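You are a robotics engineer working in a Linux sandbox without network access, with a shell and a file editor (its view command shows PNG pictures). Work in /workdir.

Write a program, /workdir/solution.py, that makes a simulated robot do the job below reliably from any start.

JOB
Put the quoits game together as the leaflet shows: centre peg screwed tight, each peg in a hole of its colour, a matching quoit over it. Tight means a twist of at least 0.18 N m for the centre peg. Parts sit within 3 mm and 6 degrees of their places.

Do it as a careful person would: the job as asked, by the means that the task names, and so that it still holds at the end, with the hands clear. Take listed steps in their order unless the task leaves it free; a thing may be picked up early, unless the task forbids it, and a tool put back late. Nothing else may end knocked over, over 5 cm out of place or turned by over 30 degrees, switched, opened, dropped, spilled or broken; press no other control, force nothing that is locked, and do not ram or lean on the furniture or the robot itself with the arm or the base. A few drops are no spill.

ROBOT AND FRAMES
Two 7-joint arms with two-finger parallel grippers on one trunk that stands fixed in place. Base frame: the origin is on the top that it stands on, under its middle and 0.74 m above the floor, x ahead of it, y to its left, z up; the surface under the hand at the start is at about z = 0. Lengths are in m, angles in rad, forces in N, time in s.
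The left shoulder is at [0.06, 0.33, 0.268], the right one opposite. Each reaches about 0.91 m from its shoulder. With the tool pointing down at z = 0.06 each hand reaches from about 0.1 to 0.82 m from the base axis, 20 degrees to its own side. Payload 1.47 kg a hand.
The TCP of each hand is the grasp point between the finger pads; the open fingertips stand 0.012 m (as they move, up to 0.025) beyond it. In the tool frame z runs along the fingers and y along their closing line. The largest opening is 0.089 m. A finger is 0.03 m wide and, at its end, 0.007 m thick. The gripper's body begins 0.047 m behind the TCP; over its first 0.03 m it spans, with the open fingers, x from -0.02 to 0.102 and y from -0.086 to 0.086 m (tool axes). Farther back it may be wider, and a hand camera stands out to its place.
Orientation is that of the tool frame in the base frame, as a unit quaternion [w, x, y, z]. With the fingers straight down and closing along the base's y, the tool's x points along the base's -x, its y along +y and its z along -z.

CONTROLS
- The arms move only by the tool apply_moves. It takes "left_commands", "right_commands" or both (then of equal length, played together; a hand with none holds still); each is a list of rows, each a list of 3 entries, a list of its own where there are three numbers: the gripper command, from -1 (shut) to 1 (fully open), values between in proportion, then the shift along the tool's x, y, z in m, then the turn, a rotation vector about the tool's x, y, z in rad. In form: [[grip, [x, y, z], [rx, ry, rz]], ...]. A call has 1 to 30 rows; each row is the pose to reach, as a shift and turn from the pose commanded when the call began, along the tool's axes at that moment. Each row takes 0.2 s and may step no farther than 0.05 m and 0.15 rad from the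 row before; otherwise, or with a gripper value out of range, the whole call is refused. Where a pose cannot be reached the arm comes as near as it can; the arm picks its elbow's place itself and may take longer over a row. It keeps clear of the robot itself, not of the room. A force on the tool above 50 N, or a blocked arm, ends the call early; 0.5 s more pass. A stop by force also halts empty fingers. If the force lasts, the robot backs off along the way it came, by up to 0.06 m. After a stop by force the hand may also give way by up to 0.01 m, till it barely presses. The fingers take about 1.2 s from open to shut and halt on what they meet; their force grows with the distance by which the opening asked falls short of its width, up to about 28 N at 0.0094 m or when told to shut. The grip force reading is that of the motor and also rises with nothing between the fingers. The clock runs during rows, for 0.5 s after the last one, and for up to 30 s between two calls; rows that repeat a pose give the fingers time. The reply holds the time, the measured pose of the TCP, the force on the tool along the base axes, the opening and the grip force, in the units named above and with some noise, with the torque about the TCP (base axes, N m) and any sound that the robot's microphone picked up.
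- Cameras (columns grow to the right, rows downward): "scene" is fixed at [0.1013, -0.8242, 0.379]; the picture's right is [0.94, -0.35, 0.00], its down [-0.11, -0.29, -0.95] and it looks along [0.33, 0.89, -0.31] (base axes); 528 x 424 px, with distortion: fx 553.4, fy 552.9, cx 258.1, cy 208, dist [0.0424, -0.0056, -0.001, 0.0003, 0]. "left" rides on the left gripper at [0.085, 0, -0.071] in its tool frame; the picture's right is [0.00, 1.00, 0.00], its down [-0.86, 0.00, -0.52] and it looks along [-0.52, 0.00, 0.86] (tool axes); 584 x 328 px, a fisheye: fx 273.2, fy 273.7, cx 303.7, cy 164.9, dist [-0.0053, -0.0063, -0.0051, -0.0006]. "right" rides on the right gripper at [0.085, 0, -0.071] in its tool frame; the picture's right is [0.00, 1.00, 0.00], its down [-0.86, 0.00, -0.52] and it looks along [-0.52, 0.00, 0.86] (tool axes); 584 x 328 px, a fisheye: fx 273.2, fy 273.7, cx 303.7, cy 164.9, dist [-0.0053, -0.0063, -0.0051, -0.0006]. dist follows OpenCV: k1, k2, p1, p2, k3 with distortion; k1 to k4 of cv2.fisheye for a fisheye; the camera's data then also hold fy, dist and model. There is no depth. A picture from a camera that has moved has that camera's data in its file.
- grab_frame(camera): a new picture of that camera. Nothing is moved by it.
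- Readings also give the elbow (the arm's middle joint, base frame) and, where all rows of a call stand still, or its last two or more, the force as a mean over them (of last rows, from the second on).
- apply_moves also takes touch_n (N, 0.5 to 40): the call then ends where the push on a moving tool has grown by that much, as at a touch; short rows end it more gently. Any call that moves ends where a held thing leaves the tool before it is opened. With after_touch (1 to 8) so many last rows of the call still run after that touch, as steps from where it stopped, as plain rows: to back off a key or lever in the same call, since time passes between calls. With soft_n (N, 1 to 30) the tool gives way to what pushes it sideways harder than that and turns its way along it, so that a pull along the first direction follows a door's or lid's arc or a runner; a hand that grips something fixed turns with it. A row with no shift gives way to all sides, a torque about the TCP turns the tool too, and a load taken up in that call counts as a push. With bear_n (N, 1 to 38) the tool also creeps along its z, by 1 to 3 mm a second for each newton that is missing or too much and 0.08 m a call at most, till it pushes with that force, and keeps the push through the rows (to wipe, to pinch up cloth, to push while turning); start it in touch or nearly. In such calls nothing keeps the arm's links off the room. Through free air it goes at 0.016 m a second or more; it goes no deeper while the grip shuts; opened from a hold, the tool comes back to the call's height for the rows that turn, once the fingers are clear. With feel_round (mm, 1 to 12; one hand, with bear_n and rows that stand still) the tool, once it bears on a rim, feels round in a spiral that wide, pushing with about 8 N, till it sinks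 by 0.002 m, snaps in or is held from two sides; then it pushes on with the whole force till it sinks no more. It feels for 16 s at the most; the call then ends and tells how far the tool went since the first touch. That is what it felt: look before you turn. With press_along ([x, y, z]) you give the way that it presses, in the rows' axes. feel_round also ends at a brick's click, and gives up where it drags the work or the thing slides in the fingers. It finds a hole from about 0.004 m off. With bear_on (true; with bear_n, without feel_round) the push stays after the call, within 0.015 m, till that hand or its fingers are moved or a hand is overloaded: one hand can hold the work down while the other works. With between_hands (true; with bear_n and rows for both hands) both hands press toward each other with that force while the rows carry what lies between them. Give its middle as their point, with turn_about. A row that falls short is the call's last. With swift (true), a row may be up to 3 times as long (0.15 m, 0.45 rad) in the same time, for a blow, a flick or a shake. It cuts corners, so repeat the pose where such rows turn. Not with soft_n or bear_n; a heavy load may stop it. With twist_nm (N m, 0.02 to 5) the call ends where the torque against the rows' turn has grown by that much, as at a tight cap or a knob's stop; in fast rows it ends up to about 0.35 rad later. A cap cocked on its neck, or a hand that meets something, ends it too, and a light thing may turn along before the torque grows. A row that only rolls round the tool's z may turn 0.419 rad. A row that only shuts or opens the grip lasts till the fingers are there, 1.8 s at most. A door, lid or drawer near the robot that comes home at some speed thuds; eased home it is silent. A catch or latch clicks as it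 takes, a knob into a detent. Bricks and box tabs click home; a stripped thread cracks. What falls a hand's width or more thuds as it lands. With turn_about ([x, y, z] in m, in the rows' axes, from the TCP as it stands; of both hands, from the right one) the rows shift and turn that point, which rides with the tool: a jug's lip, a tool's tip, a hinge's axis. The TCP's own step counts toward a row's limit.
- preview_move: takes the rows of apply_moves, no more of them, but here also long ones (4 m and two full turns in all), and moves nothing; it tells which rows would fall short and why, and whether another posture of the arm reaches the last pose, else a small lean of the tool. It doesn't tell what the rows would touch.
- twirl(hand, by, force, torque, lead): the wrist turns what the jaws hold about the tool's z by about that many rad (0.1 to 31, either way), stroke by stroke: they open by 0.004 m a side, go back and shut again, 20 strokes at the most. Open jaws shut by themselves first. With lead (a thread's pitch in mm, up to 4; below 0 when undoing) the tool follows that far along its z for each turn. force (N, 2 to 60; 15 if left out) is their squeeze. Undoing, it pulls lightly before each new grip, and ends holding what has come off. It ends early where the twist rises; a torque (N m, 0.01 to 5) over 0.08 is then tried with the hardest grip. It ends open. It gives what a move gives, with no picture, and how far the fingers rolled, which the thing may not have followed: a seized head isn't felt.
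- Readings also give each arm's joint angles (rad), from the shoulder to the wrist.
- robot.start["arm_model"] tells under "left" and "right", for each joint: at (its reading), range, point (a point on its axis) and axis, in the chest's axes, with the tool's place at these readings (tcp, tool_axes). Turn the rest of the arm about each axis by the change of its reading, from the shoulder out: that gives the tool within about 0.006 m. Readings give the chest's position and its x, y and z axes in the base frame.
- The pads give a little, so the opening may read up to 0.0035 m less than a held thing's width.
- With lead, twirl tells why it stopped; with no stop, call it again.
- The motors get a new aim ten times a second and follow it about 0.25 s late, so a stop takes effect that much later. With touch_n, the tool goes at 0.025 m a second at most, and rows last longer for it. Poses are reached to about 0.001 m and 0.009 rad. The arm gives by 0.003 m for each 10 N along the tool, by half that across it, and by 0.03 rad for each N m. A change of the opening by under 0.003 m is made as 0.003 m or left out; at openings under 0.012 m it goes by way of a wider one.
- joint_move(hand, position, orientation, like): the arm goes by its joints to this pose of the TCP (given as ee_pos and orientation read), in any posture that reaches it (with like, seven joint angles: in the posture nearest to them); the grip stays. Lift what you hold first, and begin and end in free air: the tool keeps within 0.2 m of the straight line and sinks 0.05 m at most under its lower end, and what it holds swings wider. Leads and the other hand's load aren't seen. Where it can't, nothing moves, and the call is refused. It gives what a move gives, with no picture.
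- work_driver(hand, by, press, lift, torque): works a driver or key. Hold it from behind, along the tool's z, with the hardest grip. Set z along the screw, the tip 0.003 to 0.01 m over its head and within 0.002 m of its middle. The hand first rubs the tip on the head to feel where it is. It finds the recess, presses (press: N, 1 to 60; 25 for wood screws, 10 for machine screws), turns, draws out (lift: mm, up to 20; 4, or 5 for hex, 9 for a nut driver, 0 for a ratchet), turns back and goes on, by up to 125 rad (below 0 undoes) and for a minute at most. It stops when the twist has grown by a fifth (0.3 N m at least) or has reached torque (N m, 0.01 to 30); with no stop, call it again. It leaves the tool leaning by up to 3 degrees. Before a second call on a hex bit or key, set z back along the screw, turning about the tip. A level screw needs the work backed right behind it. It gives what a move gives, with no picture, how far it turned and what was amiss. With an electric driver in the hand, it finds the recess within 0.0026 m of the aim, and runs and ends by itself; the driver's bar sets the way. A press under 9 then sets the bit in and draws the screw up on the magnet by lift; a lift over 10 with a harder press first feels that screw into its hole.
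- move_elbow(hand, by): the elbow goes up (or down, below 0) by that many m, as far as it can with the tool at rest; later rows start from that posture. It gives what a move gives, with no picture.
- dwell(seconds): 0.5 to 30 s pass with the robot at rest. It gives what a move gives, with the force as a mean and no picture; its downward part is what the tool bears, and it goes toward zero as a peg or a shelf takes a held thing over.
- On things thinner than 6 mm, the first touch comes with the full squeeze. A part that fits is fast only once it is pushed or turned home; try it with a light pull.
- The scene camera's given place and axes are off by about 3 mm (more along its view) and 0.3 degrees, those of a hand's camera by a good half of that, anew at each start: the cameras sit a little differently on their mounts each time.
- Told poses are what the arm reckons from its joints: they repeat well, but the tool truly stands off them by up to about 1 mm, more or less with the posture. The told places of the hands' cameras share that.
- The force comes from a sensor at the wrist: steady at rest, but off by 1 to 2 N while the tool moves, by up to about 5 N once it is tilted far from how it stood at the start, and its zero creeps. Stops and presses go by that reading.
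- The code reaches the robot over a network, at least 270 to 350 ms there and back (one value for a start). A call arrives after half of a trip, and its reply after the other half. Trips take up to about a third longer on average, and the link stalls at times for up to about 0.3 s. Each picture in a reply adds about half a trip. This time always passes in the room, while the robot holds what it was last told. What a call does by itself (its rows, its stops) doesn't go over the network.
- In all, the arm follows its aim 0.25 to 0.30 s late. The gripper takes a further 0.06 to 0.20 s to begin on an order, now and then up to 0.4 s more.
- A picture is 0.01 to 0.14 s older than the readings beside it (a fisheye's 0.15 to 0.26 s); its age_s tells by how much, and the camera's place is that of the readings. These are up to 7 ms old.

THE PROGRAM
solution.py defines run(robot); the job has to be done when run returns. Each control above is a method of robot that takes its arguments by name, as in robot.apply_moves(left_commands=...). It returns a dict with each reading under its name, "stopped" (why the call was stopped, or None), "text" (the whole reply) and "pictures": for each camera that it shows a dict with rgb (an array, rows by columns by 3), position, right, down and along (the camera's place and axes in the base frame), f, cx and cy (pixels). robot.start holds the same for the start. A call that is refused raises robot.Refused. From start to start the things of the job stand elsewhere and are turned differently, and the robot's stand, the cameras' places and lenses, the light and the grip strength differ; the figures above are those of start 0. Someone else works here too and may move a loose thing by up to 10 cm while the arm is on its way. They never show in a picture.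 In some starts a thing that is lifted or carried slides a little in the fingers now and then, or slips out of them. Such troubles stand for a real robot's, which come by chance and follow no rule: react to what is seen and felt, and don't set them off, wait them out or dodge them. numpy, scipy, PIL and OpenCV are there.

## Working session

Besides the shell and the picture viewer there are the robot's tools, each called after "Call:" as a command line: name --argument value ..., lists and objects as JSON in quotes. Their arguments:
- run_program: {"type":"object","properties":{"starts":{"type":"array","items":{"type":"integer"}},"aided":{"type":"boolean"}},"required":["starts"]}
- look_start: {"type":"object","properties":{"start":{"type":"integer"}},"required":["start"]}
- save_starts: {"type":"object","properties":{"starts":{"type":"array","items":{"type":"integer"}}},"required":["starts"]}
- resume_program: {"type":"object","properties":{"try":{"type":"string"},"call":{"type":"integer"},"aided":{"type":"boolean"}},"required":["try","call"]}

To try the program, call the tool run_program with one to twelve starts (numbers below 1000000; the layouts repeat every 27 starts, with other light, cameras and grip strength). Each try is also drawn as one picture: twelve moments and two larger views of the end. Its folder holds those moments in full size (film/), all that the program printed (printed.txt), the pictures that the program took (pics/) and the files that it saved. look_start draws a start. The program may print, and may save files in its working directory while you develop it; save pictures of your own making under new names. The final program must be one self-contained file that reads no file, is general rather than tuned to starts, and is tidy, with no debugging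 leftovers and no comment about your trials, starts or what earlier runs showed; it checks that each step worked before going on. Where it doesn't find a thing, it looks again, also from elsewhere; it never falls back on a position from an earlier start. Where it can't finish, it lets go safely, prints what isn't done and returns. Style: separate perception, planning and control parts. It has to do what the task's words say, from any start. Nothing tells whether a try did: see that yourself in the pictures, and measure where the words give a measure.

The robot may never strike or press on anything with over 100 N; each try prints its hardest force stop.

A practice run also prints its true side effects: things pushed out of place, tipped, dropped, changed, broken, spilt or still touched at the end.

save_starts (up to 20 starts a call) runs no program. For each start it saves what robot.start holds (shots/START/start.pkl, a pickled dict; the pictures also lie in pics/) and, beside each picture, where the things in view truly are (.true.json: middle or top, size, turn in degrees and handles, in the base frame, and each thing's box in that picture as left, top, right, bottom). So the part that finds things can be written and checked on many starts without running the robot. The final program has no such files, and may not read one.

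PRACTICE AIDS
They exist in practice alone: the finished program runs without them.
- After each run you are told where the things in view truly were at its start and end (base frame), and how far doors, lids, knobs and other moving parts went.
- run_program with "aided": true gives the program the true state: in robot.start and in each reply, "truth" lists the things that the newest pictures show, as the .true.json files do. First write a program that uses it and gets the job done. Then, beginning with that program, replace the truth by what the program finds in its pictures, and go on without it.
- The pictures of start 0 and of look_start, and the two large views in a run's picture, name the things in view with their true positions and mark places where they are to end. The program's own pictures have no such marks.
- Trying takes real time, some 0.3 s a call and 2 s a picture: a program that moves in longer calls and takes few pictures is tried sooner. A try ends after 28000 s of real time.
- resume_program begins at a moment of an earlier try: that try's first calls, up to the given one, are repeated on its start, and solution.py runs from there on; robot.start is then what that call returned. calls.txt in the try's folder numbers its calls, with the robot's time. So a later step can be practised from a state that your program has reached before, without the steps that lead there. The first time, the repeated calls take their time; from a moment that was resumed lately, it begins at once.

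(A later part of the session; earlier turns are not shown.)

```bash
cd /workdir; cat src/50_edges* src/55_scene*
```

```text
# ---- Exact poses from edges -------------------------------------------------

@dataclass
class Outline:
    """Edge points in a part's frame, their tangents, the way out of the part, and the colours inside."""
    points: np.ndarray
    along: np.ndarray
    out: np.ndarray
    colours: dict

    def where(self, keep):
        return Outline(self.points[keep], self.along[keep], self.out[keep], self.colours)


def tube_outline(centres, along, radius, eye, colours):
    along = np.broadcast_to(along, centres.shape)
    sight = eye - centres
    sight = sight - along * np.sum(sight * along, axis=1, keepdims=True)
    tip = np.minimum(radius / np.linalg.norm(sight, axis=1, keepdims=True), 0.9)
    side = np.cross(along, unit(sight)) * np.sqrt(1 - tip ** 2)
    out = np.vstack([unit(sight) * tip + side, unit(sight) * tip - side])
    return Outline(np.vstack([centres, centres]) + radius * out, np.vstack([along, along]), out, colours)


def rod_outline(start, end, radius, eye, colours):
    return tube_outline(lattice([0], [0], np.arange(start, end, 0.003)), UP, radius, eye, colours)


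def foot_outline(z, radius, eye, colours):
    """The stretch of a cylinder's lower rim that stands out against the background."""
    out = circle(1.0, 0.0, 40)
    rim = Outline(radius * out + z * UP, np.cross(UP, out), out - UP, colours)
    facing = np.sum(out * unit(eye - rim.points), axis=1)
    return rim.where(facing > 0.05 if eye[2] > z else facing < -0.05)


def head_outline(z, radius, eye, colours):
    sight = unit(eye - z * UP)
    across = unit(np.cross(sight, UP + 1e-6))
    out = circle(1.0, 0.0, 32)[:, :2] @ np.array([across, np.cross(sight, across)])
    return Outline(z * UP + radius * out, np.cross(sight, out), out, colours).where(out[:, 2] > -0.05)


def disc_outline(x, colour):
    out = circle(1.0, 0.0, 40)
    return Outline(circle(DISC_RADIUS, BAR[2], 40, x), np.cross(UP, out), out, {colour: 1.0})


def stud_hole_outline():
    out = -circle(1.0, 0.0, 20)
    return Outline(circle(STUD_HOLE_RADIUS, BAR[2], 20), np.cross(UP, out), out, {"wood": 1.0, "brown": -1.0})


def top_outline(size, xs, colours):
    """Stretches of the edges of a block's top."""
    sides = lattice(np.r_[-xs, xs], [-size[1] / 2, size[1] / 2], [size[2]])
    ends = lattice([-size[0] / 2, size[0] / 2], np.linspace(-0.35, 0.35, 4) * size[1], [size[2]])
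    out = np.vstack([np.sign(sides) * [0, 1, 0], np.sign(ends) * [1, 0, 0]])
    return Outline(np.vstack([sides, ends]), np.cross(UP, out), out, colours)


def quoit_outlines(view, quoit, eye):
    """The coloured sleeves, wherever the picture shows them, and the rope; undersides are lost in shadow."""
    centres = circle(QUOIT_RADIUS, QUOIT_TUBE, 72)
    sleeve = view.sample(carry(quoit.pose, centres))[0][:, COLOURS.index(quoit.colour)] > 0.5
    outlines = [tube_outline(centres[where], unit(np.cross(UP, centres[where])), radius, eye, {colour: 1.0})
                for where, radius, colour in ((sleeve, QUOIT_TUBE, quoit.colour), (~sleeve, ROPE_RADIUS, "wood"))]
    return [outline.where(outline.out[:, 2] > -0.3) for outline in outlines]


def outlines_of(view, part):
    """The part's edges as a view's camera sees them."""
    own, eye = {part.colour: 1.0}, carry(inverse(part.pose), view.eye)
    if part.kind == "bar":
        hole = [stud_hole_outline()] if part.name == "upper bar" and part.pose[2, 3] > 0.015 else []
        return hole + [disc_outline(HOLE_OFFSET, part.colour), disc_outline(-HOLE_OFFSET, part.colour),
                       top_outline(BAR, np.linspace(0.03, 0.085, 8), {"wood": 1.0, "brown": -0.7})]
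    if part.kind == "holder":
        outline = top_outline(HOLDER, np.linspace(0.005, 0.095, 8), {"mat": -1.0})
        outline.points[np.sum(outline.out * (eye - outline.points), axis=1) > 0, 2] = 0  # the foot of the sides in view
        return [outline]
    if part.kind == "quoit":
        return quoit_outlines(view, part, eye)
    if part.kind == "centre peg":
        return [foot_outline(0.0, COLLAR_RADIUS, eye, own), rod_outline(0.002, COLLAR_LENGTH - 0.001, COLLAR_RADIUS, eye, own),
                rod_outline(COLLAR_LENGTH + 0.005, 0.089, CENTRE_RADIUS, eye, own),
                head_outline(CENTRE_LENGTH - CENTRE_RADIUS, CENTRE_RADIUS, eye, own)]
    outlines = [foot_outline(TENON_LENGTH, PEG_RADIUS, eye, own), rod_outline(TENON_LENGTH + 0.002, 0.072, PEG_RADIUS, eye, own),
                head_outline(PEG_LENGTH - PEG_RADIUS, PEG_RADIUS, eye, own)]
    return outlines + [foot_outline(0.0, TENON_RADIUS, eye, {"wood": 1.0})] * int(part.lying)


@dataclass
class Edges:
    """Outline points matched to a picture: where each was found, and how far it is trusted."""
    view: View
    points: np.ndarray
    found: np.ndarray
    normals: np.ndarray
    weights: np.ndarray

    def misses(self, pose, camera=None):
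        return np.sum((self.view.project(carry(pose, self.points), camera) - self.found) * self.normals, axis=1)

    def support(self, pose):
        """The share of the outline in view that lies on an edge."""
        if len(self.points) < 12:
            return 0.0
        return np.mean((self.weights > 0.2) & (np.abs(self.misses(pose)) < 1.2))


def match_edges(view, pose, outlines, reach):
    """Looks across the outlines, `reach` pixels each way, for where the part's colours end."""
    steps = np.arange(-reach - 3.5, reach + 3.51, 0.5)
    matched = []
    for outline in outlines:
        outline = outline.where(view.sees(carry(pose, outline.points)) if len(outline.points) else [])
        if not len(outline.points):
            continue
        uv, ahead, beyond = (view.project(carry(pose, outline.points + 1e-4 * way)) for way in (0, outline.along, outline.out))
        normals = unit((ahead - uv)[:, ::-1] * [1, -1])
        normals *= np.sign(np.sum(normals * (beyond - uv), axis=1, keepdims=True))
        lines = uv[:, None] + steps[:, None] * normals[:, None]
        inside = pixels_at(view.shares, lines) @ np.array([outline.colours.get(colour, 0.0) for colour in COLOURS])
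        drop = (inside[:, :-8] - inside[:, 8:])[:, 3:-3]
        rough = np.argmax(drop * (1 - 0.3 * (steps[7:-7] / reach) ** 2), axis=1) + 7
        shade = np.sqrt(pixels_at(view.rgb, lines))
        rows = np.arange(len(uv))[:, None]
        window = rough[:, None] + np.arange(-5, 6)
        contrast = shade[rows[:, 0], rough + 6] - shade[rows[:, 0], rough - 6]
        slope = np.sum((shade[rows, window + 1] - shade[rows, window - 1]) * unit(contrast)[:, None], axis=-1)
        slope = np.maximum(slope - 0.5 * slope.max(axis=1, keepdims=True), 0) + 1e-9
        offset = np.sum(slope * steps[window], axis=1) / slope.sum(axis=1)
        weights = ramp(drop[rows[:, 0], rough - 7], 0.15, 0.5) * ramp(np.linalg.norm(contrast, axis=1), 0.3, 1.2)
        matched.append((outline.points, uv + offset[:, None] * normals, normals, weights))
    empty = (np.zeros((0, 3)), np.zeros((0, 2)), np.zeros((0, 2)), np.zeros(0))
    return Edges(view, *map(np.concatenate, zip(empty, *matched)))


def match_part(view, part, reach):
    return match_edges(view, part.pose, outlines_of(view, part), reach)


def adjust(misses, weights, spreads, start, scale):
    """Robust least squares for unknowns that are expected within `spreads` of zero."""
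    values = np.array(start, float)
    free = np.flatnonzero(spreads)
    for _ in range(4):
        miss = misses(values)
        slopes = np.array([misses(values + 1e-5 * np.eye(len(values))[k]) - miss for k in free]).T / 1e-5
        trust = weights / (1 + (miss / scale) ** 2) ** 2 / scale ** 2
        prior = 1 / np.asarray(spreads)[free] ** 2
        values[free] -= np.linalg.solve(slopes.T @ (slopes * trust[:, None]) + np.diag(prior),
                                        slopes.T @ (trust * miss) + prior * values[free])
    return values


def nudge(values):
    return shift(*values[:3]) @ turn(*values[3:])


ON_TABLE = (0.01, 0.01, 0, 0, 0, 0.1)
NEAR_TABLE = (0.01, 0.01, 0.002, 0.002, 0.002, 0.1)
IN_HAND = (0.006, 0.002, 0.003, 0.03, 0.1, 0.03)
ROD_IN_HAND = (0.003, 0.002, 0.003, 0, 0, 0)
MOUNT = (0.0015, 0.0015, 0.002, 0.003, 0.003, 0.003)


def fit(view, part, spreads=ON_TABLE, frame=None, reaches=(7, 4, 2, 2), outlines=None):
    """Shifts and turns a part, along and about the axes of `frame`, onto its edges in a picture.

    Returns the support that the edges give, and the part in its new pose.
    """
    frame = shift(*part.middle) if frame is None else frame
    local, values = inverse(frame) @ part.pose, np.zeros(6)
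    for reach in reaches:
        edges = match_edges(view, part.pose, outlines, reach) if outlines else match_part(view, part, reach)
        if edges.weights.sum() < 5:
            return 0.0, part
        values = adjust(lambda v: edges.misses(frame @ nudge(v) @ local), edges.weights, spreads, values, 0.45 * reach)
        part = part.at(frame @ nudge(values) @ local)
    return edges.support(part.pose), part


def along_sight(eye, pose, point, height):
    """Slides a pose along the line of sight through one of its points, until that point is at this height.

    A picture tells directions far better than distances. Two things that are placed in this way
    share the camera's errors, so that these drop out of the way from one to the other.
    """
    place = carry(pose, point)
    return shift(*(place - eye) * (height - place[2]) / (place[2] - eye[2])) @ pose


def fit_bar(view, bar, point, reaches=(7, 4, 2, 2)):
    """Like `fit`, for a bar on the table, with the best accuracy at one point of its top."""
    support, found = fit(view, bar, NEAR_TABLE, reaches=reaches)
    x, y, _ = carry(along_sight(view.eye, found.pose, point, BAR[2]), point)
    return support, bar.at(flat_pose(x, y, heading(found.pose)) @ shift(-point[0], -point[1]))


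def calibrate(views, parts, mount):
    """The camera's true place on its mount: the one at which all views agree on where the parts are."""
    poses, values = [part.pose for part in parts], np.zeros(6 + 3 * len(parts))
    values[:6] = np.r_[mount[:3, 3], rotvec(mount)]

    def placed(v, k):
        return poses[k] @ flat_pose(*v[6 + 3 * k:9 + 3 * k])

    for reach in (4, 2, 2):
        seen = []
        for view in views:
            view.pose = view.given @ nudge(values[:6])
            seen += [(k, match_part(view, part.at(placed(values, k)), reach)) for k, part in enumerate(parts)
                     if np.linalg.norm(part.middle - view.eye) < min(0.6, 1.8 * view.eye[2])]
        seen = [(k, edges) for k, edges in seen if edges.weights.sum() > 15]
        if not seen:
            return mount
        values = adjust(lambda v: np.concatenate([e.misses(placed(v, k), e.view.given @ nudge(v[:6])) for k, e in seen]),
                        0.2 * np.concatenate([edges.weights for _, edges in seen]),
                        np.r_[MOUNT, [0.01, 0.01, 0.05] * len(parts)], values, 0.4 * reach)
    for view in views:
        view.pose = view.given @ nudge(values[:6])
    return nudge(values[:6])
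# ---- Keeping track of the parts ---------------------------------------------

def recognise(view, part):
    """Support for a part close to where it is expected, and the part as the picture shows it."""
    score, part = sharpen(view, part, turning=part.kind in ("bar", "holder") or part.lying)
    if score < 0.12:
        return 0.0, part
    if part.kind == "bar":
        return fit_bar(view, part, BAR[2] * UP)
    fits = [fit(view, part)]
    if part.lying and part.kind == "centre peg":  # its colour doesn't tell its head from its foot
        fits.append(fit(view, part.at(lying_pose(part, *part.middle[:2], np.arctan2(*-part.pose[1::-1, 2])))))
    return max(fits, key=lambda item: item[0])


def in_plain_view(view, part):
    distance = np.linalg.norm(part.middle - view.eye)
    share = view.sees(part.placed_balls()[:, :3]).mean()
    return distance < min(0.5, 1.7 * view.eye[2]) and share > (0.3 if part.kind == "bar" else 0.55)


def presence(view, parts):
    """The share of the parts' places that shows their colours; None if too little of them is in view."""
    shares, weight = view.sample(np.vstack([part.placed_balls()[:, :3] for part in parts]))
    colours = {part.colour for part in parts} | {"wood" for part in parts if not part.is_rod}
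    if np.mean(weight > 0) > 0.2:
        return shares[weight > 0][:, [COLOURS.index(colour) for colour in colours]].max(axis=1).mean()
    return None


def is_in_place(view, seat, found):
    """Whether a part sits as it should. Only a free view from above tells a quoit's place exactly."""
    tolerance = 0.003
    if found.kind == "quoit":
        slant = np.arccos(unit(view.eye - found.middle)[2])
        hidden = 1 - view.sees(carry(seat.pose, circle(DISC_RADIUS))).mean()
        tolerance = 0.0023 + 0.003 * max(ramp(slant, 0.25, 0.6), ramp(hidden, 0.3, 0.7))
    square = found.kind != "bar" or abs(wrap(heading(found.pose) - heading(seat.pose), np.pi)) < np.radians(4)
    return square and lean(found.pose) < np.radians(6) and apart(found.pose, seat.pose) < tolerance


def overlap(part, other):
    ours, theirs = part.placed_balls(), other.placed_balls()
    return np.any(np.linalg.norm(ours[:, None, :3] - theirs[:, :3], axis=-1) < 0.8 * (ours[:, None, 3] + theirs[:, 3]))


def find_in_hand(view, part, tool):
    """Support for a held part, and the part as the picture shows it, also if it has slid in the fingers."""
    spreads = ROD_IN_HAND if part.is_rod else IN_HAND
    support, found = fit(view, part, spreads, tool)
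    if support < 0.6:
        fits = [fit(view, part.at(tool @ shift(x, 0, z) @ turn(y=pitch) @ inverse(tool) @ part.pose), spreads, tool)
                for x, z, pitch in lattice([0, -0.008, 0.008], [0, 0.008], [0, -0.08, 0.08, -0.17, 0.17, -0.3, 0.3])]
        support, found = max([(support, found)] + [item for item in fits if item[0] > support + 0.15], key=lambda item: item[0])
    point = {"bar": BAR[2], "peg": TENON_LENGTH, "centre peg": 0.0}[part.kind] * UP
    risen = (found.pose @ inverse(part.pose) @ tool - tool)[2, 3]
    if abs(risen) < 0.004:  # the height in the fingers is known better than the picture tells it
        found = found.at(along_sight(view.eye, found.pose, point, carry(found.pose, point)[2] - risen))
    return support, found


def find_quoit_in_hand(view, quoit, tool, squeeze):
    """Like `find_in_hand`. The fingers flatten a quoit along their closing line; it can only slide across that."""
    level = flat_pose(*tool[:2, 3], np.arctan2(-tool[0, 1], tool[1, 1]))
    flattened = tool @ np.diag([1, 1 - QUOIT_GIVE * squeeze, 1, 1]) @ inverse(tool) @ quoit.pose
    fits = [fit(view, quoit.at(shift(*x * level[:3, 0]) @ flattened), (0.006, 0.002, 0, 0, 0, 0), level)
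            for x in (0, -0.008, 0.008)]
    support, found = max(fits, key=lambda item: item[0])
    slide = (found.pose - flattened)[:3, 3] @ level[:3, 0]
    return support, quoit.at(shift(*slide * level[:3, 0]) @ quoit.pose)


class Scene:
    """What is known of the room and the parts: which are found, where they are and which are in place."""

    def __init__(self, room):
        self.room, self.parts, self.held = room, [], None
        self.missing = game_parts()
        self.lower, self.upper, self.centre = self.missing[:3]
        self.seats = seats_of(self.lower, self.upper)
        self.holder = Part("holder", "brown", np.eye(4))
        self.missing.append(self.holder)

    @property
    def built(self):
        return [seat.part for seat in self.seats if seat.part]

    @property
    def loose(self):
        return [part for part in self.parts if part not in self.built + [self.held, self.holder]]

    def lose(self, part):
        if part in self.parts:
            self.parts.remove(part)
            self.missing.append(part)

    def relocate(self, part, pose):
        """Gives a part a new pose; what is built on a bar goes with it."""
        if part not in self.built or part.kind != "bar":
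            part.pose = pose
            return
        part.pose = nearest_same(part, pose, part.pose)
        other = self.upper if part is self.lower else self.lower
        if other in self.built:
            askew = wrap(heading(other.pose) - heading(pose) - np.pi / 2, np.pi)
            other.pose = flat_pose(*pose[:2, 3], heading(other.pose) - askew + np.clip(askew, -NOTCH_PLAY, NOTCH_PLAY))
        for seat in self.seats[2:]:
            if seat.part:
                seat.part.pose = seat.pose

    def candidates(self, colour_map, part, least):
        """Where a missing part may be, as (score, part), the best first."""
        ways = [part.at(np.eye(4) if part.lying or part.pose[2, 3] > 0.01 else shift(z=part.pose[2, 3]))]
        ways += [part.at(lying_pose(part))] if part.is_rod else []
        ways += [part.at(shift(z=BAR[2]))] if part.kind == "quoit" and self.upper in self.built else []
        found = sorted((item for way in ways for item in search(colour_map, self.room, way, least)), key=lambda item: -item[0])
        alike = [other for other in self.parts if other is not part and (other.kind, other.colour) == (part.kind, part.colour)]
        return [(score, candidate) for score, candidate in found if not any(overlap(candidate, other) for other in alike)
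                and (not on_the_cross(candidate) or apart(candidate.pose, self.lower.pose) < BAR[0] / 2)]

    def take_stock(self, views):
        """Looks for the missing parts; returns points at which a closer look may find the rest."""
        colour_map, hints = ColourMap(views, self.room.table[:3, 3], 0.82, 0.004), []
        for part in list(self.missing):
            found = self.candidates(colour_map, part, 0.12)
            if found and found[0][0] > 0.36:
                self.relocate(part, found[0][1].pose)
                self.missing.remove(part)
                self.parts.append(part)
            else:
                hints += [candidate.middle for _, candidate in found[:2]]
        weight = ndimage.uniform_filter(np.minimum(colour_map.sheet(1)[..., -1], 8), 15)[::10, ::10].ravel()
        places = lattice(colour_map.xs[::10], colour_map.ys[::10], [0])
        order = np.argsort(weight + 3 * np.linalg.norm(places - [0.3, 0, 0], axis=1))
        return hints + list(places[order][self.room.is_open(places[order], 0.08)])

    def track(self, view, wanted=None):
        """Brings the poses of the flat parts, and of the wanted one, up to date; returns those that the picture shows."""
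        view = view.without([self.held] if self.held else [])
        bare = view.without([part for part in self.built if part.kind != "bar"])
        seen = []
        for part in sorted(self.parts, key=lambda part: part is wanted):
            own = bare if part in self.built else view
            passed_over = part is self.held or part.kind != "bar" and (part in self.built or part.is_rod and not part.lying)
            if part not in self.parts or part is not wanted and (passed_over or not in_plain_view(own, part)):
                continue
            support, found = self.find_on_cross(view, part, part) if on_the_cross(part) else recognise(own, part)
            if support < 0.5:
                support, found = self.find_moved(view, part, 0.85 if part is wanted else 0.6)
            if support >= 0.5:
                if part is self.holder and np.abs(nearest_same(part, found.pose, part.pose) - part.pose).max() > 0.15:
                    self.lose_pegs_in_holder()
                self.relocate(part, found.pose)
                seen.append(part)
        return seen

    def find_moved(self, view, part, doubt):
        """Like `recognise`, for a part that somebody may have moved, with all that is built on it.

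        It has to show less than `doubt` at its old place, and clearly more at the new one.
        """
        whole = self.built if part in self.built else [part]
        before = presence(view, whole)
        if before is None or before > doubt:
            return 0.0, part
        view = view.without([other for other in self.parts if other.colour == part.colour and other.kind != "bar" and other not in whole])
        for _, candidate in self.candidates(ColourMap([view], part.middle, 0.28, 0.003), part, 0.3):
            support, found = recognise(view, candidate)
            move = found.pose @ inverse(part.pose)
            after = presence(view, [other.at(move @ other.pose) for other in whole]) or 0.0
            if support > 0.6 and after > max(before + 0.15, 0.7) and np.linalg.norm(found.middle - part.middle) < 0.2:
                return support, found
        return 0.0, part

    def lose_pegs_in_holder(self):
        for part in self.loose:
            if part.kind == "peg" and self.over_holder(part):
                self.lose(part)

    def over_holder(self, part):
        local = np.abs(carry(inverse(self.holder.pose), part.middle))
        return self.holder in self.parts and local[0] < HOLDER[0] / 2 and local[1] < HOLDER[1] / 2

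    def measure_seat(self, view, seat):
        """Fits the bar that carries a seat, and at a peg's hole the disc round it, to a close picture."""
        view = view.without([part for part in self.parts if part is self.held or part.is_rod or part.kind == "quoit"])
        x = HOLE_OFFSET * np.sign(seat.local[0, 3])
        support, bar = fit_bar(view, seat.bar, np.array([x, 0, BAR[2]]), (5, 3, 2, 2))
        if support > 0.5 and x:
            _, bar = fit(view, bar, (0.001, 0.001, 0, 0, 0, 0), reaches=(2, 2), outlines=[disc_outline(x, bar.colour)])
        if support > 0.5:
            self.relocate(seat.bar, bar.pose)
        return support > 0.5

    def sees_seat(self, view, seat):
        """Measures a seat as well as the picture allows; returns whether it shows the seat's bar, or the cross."""
        return (self.measure_seat(view, seat) or seat.bar in self.track(view, seat.bar)
                or len(self.built) > 2 and (presence(view.without([self.held] if self.held else []), self.built) or 0.0) > 0.8)

    def find_on_cross(self, view, part, expected):
        """Support for a peg or quoit close to where it is expected on the cross, and the part as the picture shows it."""
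        view = view.without([other for other in self.built if other.is_rod and other is not part])
        outlines = [outline.where(~self.lost_against_bars(view, carry(expected.pose, outline.points), outline.colours))
                    for outline in outlines_of(view, expected)]
        spreads = (0.0005, 0.0005, 0, 0.04, 0.04, 0) if part.is_rod else (0.01, 0.01, 0, 0, 0, 0)
        return fit(view, expected, spreads, expected.pose, (10, 6, 3, 2, 2), outlines)

    def lost_against_bars(self, view, points, colours):
        """Which points of an outline lie in front of wood or of a disc that has the outline's own colour."""
        behind = view.eye + (points - view.eye) * (view.eye[2] - BAR[2]) / (view.eye[2] - points[:, 2:])
        x, y, _ = np.abs([carry(inverse(bar.pose), behind) for bar in (self.lower, self.upper)]).transpose(2, 0, 1)
        if "wood" in colours:
            return np.any((x < BAR[0] / 2 + 0.002) & (y < BAR[1] / 2 + 0.002), axis=0)
        return np.any(np.hypot(x - HOLE_OFFSET, y) < DISC_RADIUS + 0.002, axis=0)

    def find_seated(self, view, seat):
        """Support for the part of a seat, and the part as the picture shows it."""
        expected = seat.part.at(seat.pose)
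        if expected.kind == "bar":
            return recognise(view.without([other for other in self.built if other.kind != "bar"]), expected)
        return self.find_on_cross(view, seat.part, expected)
```

```bash
cd /workdir; cat src/60_plan*
```

```text
# =============================================================================
# PLANNING
# =============================================================================

# ---- Grips ------------------------------------------------------------------

WIDTH = {"bar": BAR[1], "quoit": 2 * QUOIT_TUBE, "peg": 2 * PEG_RADIUS, "centre peg": 2 * CENTRE_RADIUS}
OPENING = {"bar": 0.066, "quoit": 0.032, "peg": 0.038, "centre peg": 0.046}
RELEASE = {"bar": 0.058, "quoit": 0.021, "peg": 0.032, "centre peg": 0.04}
PALM = 0.047  # how far behind the TCP the gripper's body begins
LIFT = 0.105
STROKE = 4.4  # how far the wrist turns the centre peg at a time
NO_BALLS = np.zeros((0, 4))


def opening_for(part):
    return RELEASE[part.kind] if on_the_cross(part) else OPENING[part.kind]


def holds(part, gap):
    """Whether shut fingers at this opening have the part between them; the pads give a little."""
    return -0.0045 < gap - WIDTH[part.kind] < (0.0065 if part.kind == "quoit" else 0.003)


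def centred(part, planned, tool):
    """The grip once the shutting fingers have centred and squared the part."""
    error = inverse(tool) @ nearest_same(part, part.pose, tool @ planned) @ inverse(planned)
    return shift(error[0, 3], 0, error[2, 3]) @ turn(y=rotvec(error)[1]) @ planned


def resting_pose(part):
    """The pose into which a part settles when it is let go of."""
    x, y, z = part.pose[:3, 3]
    if part.lying:
        return lying_pose(part, *part.middle[:2], np.arctan2(part.pose[1, 2], part.pose[0, 2]))
    levels = {"bar": [0.0], "peg": [0.0, BAR[2] - TENON_LENGTH]}.get(part.kind, [0.0, BAR[2]])
    return flat_pose(x, y, heading(part.pose), min(levels, key=lambda level: abs(level - z)))


def low_grip(part, pose, point, yaw, degrees):
    """Fingers on a part that lies on the table, their lowest corner just clear of it."""
    pitch, tip = np.radians(degrees), finger_reach(WIDTH[part.kind])
    axes = tool_down(yaw, pitch)
    x, y, _ = point - carry(axes, [-0.016 * np.clip(degrees / 45, -1, 1), 0, tip])
    return inverse(shift(x, y, 0.002 + tip * np.cos(pitch) + 0.016 * abs(np.sin(pitch))) @ axes) @ pose


def wall_radius(degrees):
    """From a held quoit's middle to that of the fingers; the more upright the inner pad, the longer the chord it spans."""
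    return QUOIT_RADIUS - 0.0022 + 0.0012 * ramp(abs(degrees), 0, 45)


def grips_of(part):
    """Ways to hold a part, as (cost, the part's pose in the tool frame), the cheapest first."""
    if part.kind == "bar":  # beside the middle, which has to stay free for the other bar
        grips = [(far + facing + tilt, low_grip(part, shift(), np.array([x, 0, 0]), yaw, degrees))
                 for x, far in ((-0.045, 0), (-0.07, 1.5)) for yaw, facing in ((0, 0), (np.pi, 0.6))
                 for degrees, tilt in ((0, 0), (22, 0.4), (-22, 0.8), (40, 1.2))]
    elif part.kind == "quoit":  # by its wall, tilted so that the hand passes beside the peg
        grips = [(cost, low_grip(part, shift(), np.array([0, side * wall_radius(degrees), 0]), 0, degrees))
                 for degrees, cost in ((50, 0), (58, 0.6), (35, 0.8), (0, 0.9), (20, 1.0), (-22, 1.4)) for side in (1, -1)]
    elif part.lying:  # from the head's side, so that it can be stood up
        pose = lying_pose(part)
        grips = [(cost, low_grip(part, pose, carry(pose, [0, 0, 0.64 * part.rod[1]]), yaw, degrees))
                 for yaw, degrees, cost in ((np.pi, 45, 0), (np.pi, 55, 0.3), (np.pi, 35, 0.6),
                                            (np.pi, 0, 1), (0, 0, 1), (0, 35, 1.5))]
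    else:
        grips = [(cost, inverse(shift(z=0.07) @ tool_down(0, np.radians(degrees)) @ shift(z=-0.007)))
                 for degrees, cost in ((0, 0), (18, 0.7), (-18, 1.0), (36, 1.6), (-36, 2.2))]
    return sorted(grips, key=lambda grip: grip[0])


def same_poses(part, pose):
    """The poses in which a part looks the same as in this one."""
    count = 2 if part.kind == "bar" else 1 if part.at(pose).lying else 24
    return pose @ flat_poses([[0, 0]], np.arange(count) * 2 * np.pi / count)


class HoleSearch:
    """The odds on where a hole is, round its measured place, after the touches that missed it."""

    def __init__(self):
        steps = np.linspace(-0.003, 0.003, 31)
        self.offsets = lattice(steps, steps, [0])[:, :2].reshape(31, 31, 2)
        self.odds = (1 + np.sum(self.offsets ** 2, axis=-1) / 0.0009 ** 2) ** -2

    def missed(self, offset):
        self.odds *= 0.15 + 0.85 * ramp(np.linalg.norm(self.offsets - offset, axis=-1), 0.0003, 0.0007)

    def best(self):
        return self.offsets.reshape(-1, 2)[np.argmax(ndimage.gaussian_filter(self.odds, 2.0))]


def gap_between(centres, radii, others, other_radii):
    """Least gap between each of a stack of sphere sets and another set, or the same stack of sets."""
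    squares = (np.sum(centres ** 2, axis=-1)[..., None] + np.sum(others ** 2, axis=-1)[..., None, :]
               - 2 * centres @ np.swapaxes(others, -1, -2))
    return np.min(np.sqrt(np.maximum(squares, 0)) - radii[:, None] - other_radii, axis=(-2, -1))


# ---- Postures and paths -----------------------------------------------------

PARK_SHAPES = ((-0.45, 0, 1.25, 0, 2.1, 0), (0.2, 0, 0.75, 0, 1.5, 0), (-0.3, 0, 1.8, 0, 1.6, 0))  # joints 2 to 7
LEVERS = np.array([0.8, 0.8, 0.5, 0.6, 0.3, 0.35, 0.2])  # how far the arm may move for each radian of a joint
AT_REST = 0.15  # an arm whose joints are this close to a rest, in all, stays as it is


class Space:
    """The room that one arm has: solids, spheres of the other arm, the table and the arm itself."""
    LINK_MARGIN = 0.01

    def __init__(self, arm, solids, spheres):
        self.arm, self.solids, self.spheres = arm, solids, spheres
        self.bounds = [np.abs(s.pose[:3, :3]) @ s.half + s.rounding for s in solids]

    def room_for(self, centres, radii):
        room = np.full(len(centres), 0.05)
        low, high = (centres - radii[:, None]).min(axis=1), (centres + radii[:, None]).max(axis=1)
        for solid, bound in zip(self.solids, self.bounds):
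            near = np.all((low - 0.05 < solid.pose[:3, 3] + bound) & (high + 0.05 > solid.pose[:3, 3] - bound), axis=1)
            if near.any():
                room[near] = np.minimum(room[near], np.min(solid.distance(centres[near]) - radii, axis=1))
        return np.minimum(room, gap_between(centres, radii, self.spheres[:, :3], self.spheres[:, 3]))

    def hand_room(self, poses, tool_balls):
        """Clearance of the hand alone; its fingertips may come down to the table."""
        centres = tool_balls[:, :3] @ poses[:, :3, :3].transpose(0, 2, 1) + poses[:, None, :3, 3]
        floor = np.min(centres[..., 2] - 1.15 * tool_balls[:, 3], axis=1) + 0.0005
        own = self.arm.link_balls[self.arm.ball_link == 0]
        room = np.minimum(self.room_for(centres, tool_balls[:, 3]), gap_between(centres, tool_balls[:, 3], own[:, :3], own[:, 3]))
        return np.minimum(room, np.where(floor > 0, floor + 0.012, floor))

    def arm_room(self, postures, tool_balls):
        """Clearance of the links from everything, and of the hand from the links."""
        centres, radii = self.arm.spheres(postures, tool_balls)
        link = np.r_[self.arm.ball_link, np.full(len(tool_balls), 7)]
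        moving, outer, inner = (link > 1) & (link < 7), link > 4, link < 3
        own = gap_between(centres[:, outer], radii[outer], centres[:, inner], radii[inner])
        floor = np.min(centres[:, moving, 2] - radii[moving], axis=1)
        return np.min([own, floor, self.room_for(centres[:, moving], radii[moving])], axis=0) - self.LINK_MARGIN

    def room(self, postures, tool_balls):
        postures = np.atleast_2d(postures)
        return np.minimum(self.arm_room(postures, tool_balls), self.hand_room(self.arm.tool(postures), tool_balls))


def awkwardness(arm, postures):
    """Cost of postures: a swung elbow, a flipped or straight wrist, a stretched arm, joints near their stops."""
    _, _, twist, elbow, wrist, bend, roll = postures.T
    to_stop = np.minimum(postures - arm.limits[:, 0], arm.limits[:, 1] - postures)
    return (0.7 * twist ** 2 + 0.2 * wrist ** 2 + 0.04 * roll ** 2 + 1.5 * (bend < 0) + 2 * ramp(elbow, 1.2, 0.55)
            + 2 * ramp(np.abs(bend), 0.45, 0.1) + np.sum(ramp(to_stop, 0.45, 0.1), axis=1))


def waypoints(arm, ends, random):
    """Postures to try on the way between two others: these two raised, then ever more unlike ones."""
    for rise in (0.12, 0.22, 0.05):
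        raised, missing = arm.follow(ends, shift(z=rise) @ arm.tool(ends))
        yield from raised[missing < 0.02]
    for spread in np.linspace(0.5, 2.0, 1500):
        posture = ends[0] + random.uniform(-0.1, 1.1) * (ends[1] - ends[0])
        posture += spread * random.normal([0, -0.25, 0, -0.1, 0, 0.2, 0], [0.3, 0.35, 0.15, 0.4, 0.3, 0.4, 0.5])
        if random.uniform(0.6, 2.4) < spread:
            posture[1:6] = random.normal([-0.5, 0, 1.6, 0, 1.5], [0.3, 0.3, 0.6, 0.6, 0.5])
        yield posture


def find_path(space, start, goal, tool_balls, random):
    """Postures between which the arm can go straight, in its joints, from start to goal.

    Trees of free routes grow from both ends until they meet. Close to the ends less clearance will do.
    """
    arm, ends = space.arm, np.array([start, goal])
    end_room = np.minimum(space.room(ends, tool_balls) - 0.002, 0.02)
    end_balls = arm.spheres(ends, tool_balls)[0]

    def advance(a, b):
        """How far the straight way is free, as a share."""
        count = int(np.abs(b - a) @ LEVERS / 0.025) + 2
        for first in range(0, count, 20):
            postures = np.linspace(a, b, count)[first:first + 20]
            from_ends = np.linalg.norm(arm.spheres(postures, tool_balls)[0][:, None] - end_balls, axis=-1).max(axis=-1)
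            needed = np.minimum(np.min(end_room + 0.12 * np.maximum(from_ends - 0.03, 0), axis=1), 0.02)
            blocked = np.flatnonzero(space.room(postures, tool_balls) <= needed)
            if len(blocked):
                return max(first + blocked[0] - 3, 0) / count
        return 1.0

    def grow(tree, target):
        route = tree[np.argmin(np.linalg.norm((np.array([route[-1] for route in tree]) - target) * LEVERS, axis=1))]
        share = advance(route[-1], target)
        if share:
            tree.append(route + [route[-1] + share * (target - route[-1])])
        return share

    def straightened(route):
        last = next(k for k in reversed(range(len(route))) if k == 1 or advance(route[0], route[k]) == 1)
        return [route[last]] + (straightened(route[last:]) if last < len(route) - 1 else [])

    if advance(start, goal) == 1:
        return [goal]
    trees = [[start]], [[goal]]
    for k, target in enumerate(waypoints(arm, ends, random)):
        if arm.within_limits(target) and grow(trees[k % 2], target) and grow(trees[1 - k % 2], trees[k % 2][-1][-1]) == 1:
            return straightened(trees[0][-1] + trees[1][-1][-2::-1])
    return None


def legs_of(arm, start, goal):
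    """Splits a joint move so that on each leg the tool stays near its straight line."""
    points = arm.tool(np.linspace(start, goal, 9))[:, :3, 3]
    strays = np.linalg.norm(points - np.linspace(points[0], points[-1], 9), axis=1).max()
    if strays < 0.1 and points[:, 2].min() > min(points[[0, -1], 2]) - 0.025:
        return [goal]
    return legs_of(arm, start, (start + goal) / 2) + legs_of(arm, (start + goal) / 2, goal)


@dataclass
class Reach:
    """A way for a hand to come straight down to a pose."""
    hand: str
    contact: np.ndarray
    lift: float
    posture: np.ndarray  # above the contact pose by `lift`
    trail: np.ndarray  # the postures from there on, of which the other arm has to keep clear
    tool_balls: np.ndarray
    cost: float
    grip: np.ndarray = None


def other_hand(hand):
    return HANDS[hand == "left"]


def cheapest(reaches):
    return min((reach for reach in reaches if reach), key=lambda reach: reach.cost, default=None)


class Planner:
    """Plans moves among `parts`, from the arms' present `postures`; it keeps both lists by reference."""

    def __init__(self, arms, room, parts, postures):
        self.arms, self.room, self.parts, self.postures = arms, room, parts, postures
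        self.fixtures = mast_solids() + room.solids() + [s for arm in arms.values() for s in foot_solids(arm)]
        self.attempt, self.failures = None, []  # the contact pose tried last, and those that went wrong
        self.random = np.random.default_rng(0)
        self.parks = {hand: np.vstack([self.parks_of(hand, shape) for shape in PARK_SHAPES]) for hand in HANDS}

    def parks_of(self, hand, shape):
        """Rests of one shape to which the arm can turn freely from above the table."""
        arm = self.arms[hand]
        parks = np.array([[yaw, *shape] for yaw in np.linspace(-2.8, 2.8, 33)])
        runs, _ = ndimage.label(self.space(hand, []).room(parks, hand_balls(FULL_GAP)) > 0.025)
        distances = np.linalg.norm(arm.tool(parks)[:, :3, 3] - self.room.table[:3, 3], axis=1)
        return parks[(runs > 0) & (runs == runs[np.argmin(distances + 9 * (runs == 0))])]

    def space(self, hand, parts, other_posture=None):
        """Without a posture, only the column of the other arm counts."""
        other = self.arms[other_hand(hand)]
        if other_posture is None:
            spheres = np.vstack([other.link_balls[other.ball_link == 0], balls(other.shoulder - [[0, 0, 0.06], [0, 0, 0]], 0.07)])
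        else:
            centres, radii = other.spheres(other_posture, hand_balls(FULL_GAP))
            spheres = np.c_[centres[0], radii + 0.005]
        return Space(self.arms[hand], self.fixtures + [s for part in parts for s in part.solids()], spheres)

    def avoid_last_attempt(self):
        if self.attempt is not None:
            self.failures.append(self.attempt)
        self.attempt = None

    def others(self, part):
        return [other for other in self.parts if other is not part]

    def parks_beside(self, hand, trail, tool_balls):
        """Rests for the other arm that are clear of these postures, the best first: its present one, if that will do."""
        other = other_hand(hand)
        arm, parks = self.arms[other], self.parks[other]
        own, own_radii = self.arms[hand].spheres(trail, tool_balls)
        centres, radii = arm.spheres(parks, hand_balls(FULL_GAP))
        gaps = np.min([gap_between(centres, radii, step, own_radii) for step in own], axis=0)
        effort = np.abs(parks - self.postures[other]).sum(axis=1)
        costs = 0.15 * effort - np.abs(arm.tool(parks)[:, 1, 3]) - 0.5 * (effort < AT_REST) + 6 * ramp(gaps, 0.1, 0.02)
        return [parks[k] for k in np.argsort(costs) if gaps[k] > 0.02]

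    def reach(self, hand, contacts, costs, gaps, parts, load=NO_BALLS, lifts=(LIFT,), spin=0.0):
        """The cheapest of the contact poses that the hand can come down to, or None.

        `gaps` are the openings that the hand will have there, `load` the spheres of what it takes
        or brings, and `spin` how far it will roll each way about its z.
        """
        arm, space = self.arms[hand], self.space(hand, parts)
        empty = np.vstack([hand_balls(gap) for gap in gaps])
        laden = np.vstack([empty, load])
        costs = np.broadcast_to(costs, len(contacts))
        for failure in self.failures:
            costs = costs + 1.5 * (np.max(np.abs(contacts - failure) * [1, 1, 1, 10], axis=(1, 2)) < 0.4)
        postures, index = arm.postures(contacts, (0, 0.35, -0.35, 0.75, -0.75, 1.2, -1.2))
        best = None
        for extra, lift in enumerate(lifts if len(index) else ()):
            room = np.full(len(contacts), -1.0)
            alive = np.unique(index)
            room[alive] = space.hand_room(contacts[alive], empty)
            heights = np.linspace(0, lift, int(lift / 0.02) + 1)[1:]
            for height in heights:
                alive = alive[room[alive] > 0.002]
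                if len(alive):
                    raised = shift(z=height) @ contacts[alive]
                    room[alive] = np.minimum(room[alive], space.hand_room(raised, laden if height > 0.03 else empty))
            totals = (costs[index] + 0.8 * extra + 2 * ramp(room[index], 0.014, 0.002) + awkwardness(arm, postures)
                      + 0.04 * np.abs(postures - self.postures[hand]).sum(axis=1) + 2 * bool(spin) * np.abs(postures[:, 6]))
            order = [k for k in np.argsort(totals) if room[index[k]] > 0.002]
            if order:
                order = np.array(order)[space.arm_room(postures[order], empty) > 0]
            for k in order[:12]:
                if best and best.cost <= totals[k]:
                    break
                contact = contacts[index[k]]
                ways = [[shift(z=height) @ contact for height in np.linspace(0, lift, 3)]]
                ways += [[contact @ turn(z=roll) for roll in np.linspace(0, side * spin, 7)] for side in (1, -1) if spin]
                trails = [self.trail(space, postures[k], way, empty) for way in ways]
                if all(trail is not None for trail in trails) and self.parks_beside(hand, np.vstack(trails), laden):
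                    tight = ramp(space.arm_room(np.vstack(trails), empty).min(), 0.02, 0)
                    best = cheapest([best, Reach(hand, contact, lift, trails[0][-1], np.vstack(trails), laden, totals[k] + tight)])
        return best

    @staticmethod
    def trail(space, posture, poses, tool_balls):
        """The postures that the arm passes when its rows lead through these poses, if it has room."""
        trail = []
        for pose in poses:
            (reached,), missing = space.arm.follow(posture, pose)
            if missing[0] > 0.001 or (trail and np.abs(reached - posture)[:6].max() > 0.7):
                return None
            posture = reached
            trail.append(posture)
        trail = np.array(trail)
        fine = space.arm.within_limits(trail).all() and trail[:, 3].min() > 0.55 and space.room(trail, tool_balls).min() > 0
        return trail if fine else None

    def picking(self, hand, part, grip, parts=None):
        reach = self.reach(hand, same_poses(part, part.pose) @ inverse(grip), 0.0, (opening_for(part), WIDTH[part.kind]),
                           self.others(part) if parts is None else parts, moved_balls(grip, part.balls()),
                           (LIFT,) if on_the_cross(part) else (LIFT, 0.06))
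        return reach and replace(reach, grip=grip)

    def placing(self, hand, part, grip, goals, parts=None, spin=0.0):
        poses = np.concatenate([same_poses(part, goal) for goal in goals])
        reach = self.reach(hand, poses @ inverse(grip), 0.0, (RELEASE[part.kind],),
                           self.others(part) if parts is None else parts, moved_balls(grip, part.balls()), spin=spin)
        return reach and replace(reach, grip=grip)

    def turning(self, peg, parts=None):
        """The way to hold the centre peg from above with room for a whole stroke."""
        return cheapest(self.placing(hand, peg, grips_of(peg)[0][1], [peg.pose], parts, STROKE / 2) for hand in HANDS)

    def transfer(self, part, goals, hands=HANDS, parts=None):
        """The best way to take a part with which the same hand can bring it to one of the goals."""
        best = None
        for cost, grip in grips_of(part):
            for hand in hands:
                if best and best.cost < cost + (2.0 if part.kind == "quoit" else 0.5):
                    return best
                pick = self.picking(hand, part, grip, parts)
                place = pick and self.placing(hand, part, grip, goals, parts)
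                if place:
                    best = cheapest([best, replace(pick, cost=cost + pick.cost + place.cost)])
        return best

    def still_fits(self, reach, contact, part, tool_balls):
        """Whether a reach also serves for a contact pose that a closer look has corrected."""
        change = inverse(reach.contact) @ contact
        if np.linalg.norm(change[:3, 3]) > 0.025 or np.linalg.norm(rotvec(change)) > 0.2:
            return False
        way = np.array([shift(z=height) @ contact for height in np.linspace(0, reach.lift, 6)])
        return self.space(reach.hand, self.others(part)).hand_room(way, tool_balls).min() > 0

    def picking_cost(self, hand, part):
        """What it costs this hand to take the part, with only tall neighbours in the way."""
        tall = [other for other in self.others(part) if other.kind in ("peg", "holder")]
        best = np.inf
        for cost, grip in grips_of(part):
            reach = cost + 0.5 < best and self.picking(hand, part, grip, tall)
            if reach:
                best = min(best, cost + reach.cost)
        return best

    def viewing(self, target, height, avoid=()):
        """A pose from which a hand's camera has a free view of a point, unlike the eyes in `avoid`."""
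        poses, costs = [], []
        for yaw in np.arange(12) * np.pi / 6:
            for pitch, cost in ((0.35, 0), (0.15, 0.6), (0.55, 0.6), (0, 1.3), (0.75, 1.4), (-0.25, 2.2), (1.15, 2.4)):
                for distance in (height, 1.4 * height):
                    poses.append(shift(*target) @ tool_down(yaw, pitch) @ shift(*-(EYE + distance * GAZE)))
                    costs.append(cost + 2 * (distance / height - 1))
        poses, costs = np.array(poses), np.array(costs)
        eyes = poses[:, :3, :3] @ EYE + poses[:, :3, 3]
        sight = eyes[:, None] + np.linspace(0, 0.85, 12)[:, None] * (target - eyes[:, None])
        for eye in avoid:
            costs = costs + 4 * ramp(np.linalg.norm(eyes - eye, axis=1), 0.15, 0.03)
        reaches = []
        for hand in HANDS:
            arm = self.arms[hand]
            columns = arm.link_balls[arm.ball_link < 2]
            free = np.minimum(self.space(hand, []).room_for(sight, np.zeros(12)),
                              gap_between(sight, np.zeros(12), columns[:, :3], columns[:, 3])) > 0.012
            if free.any():
                reaches.append(self.reach(hand, poses[free], costs[free], (FULL_GAP,), self.parts, lifts=(0.0,)))
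        return cheapest(reaches)

    def path(self, hand, goal, tool_balls, parts):
        space = self.space(hand, parts, self.postures[other_hand(hand)])
        path = space.room(goal, tool_balls)[0] > -0.003 and find_path(space, self.postures[hand], goal, tool_balls, self.random)
        if not path:
            raise NoWay(f"the {hand} arm finds no free way")
        return [leg for a, b in zip([self.postures[hand]] + path, path) for leg in legs_of(self.arms[hand], a, b)]
```

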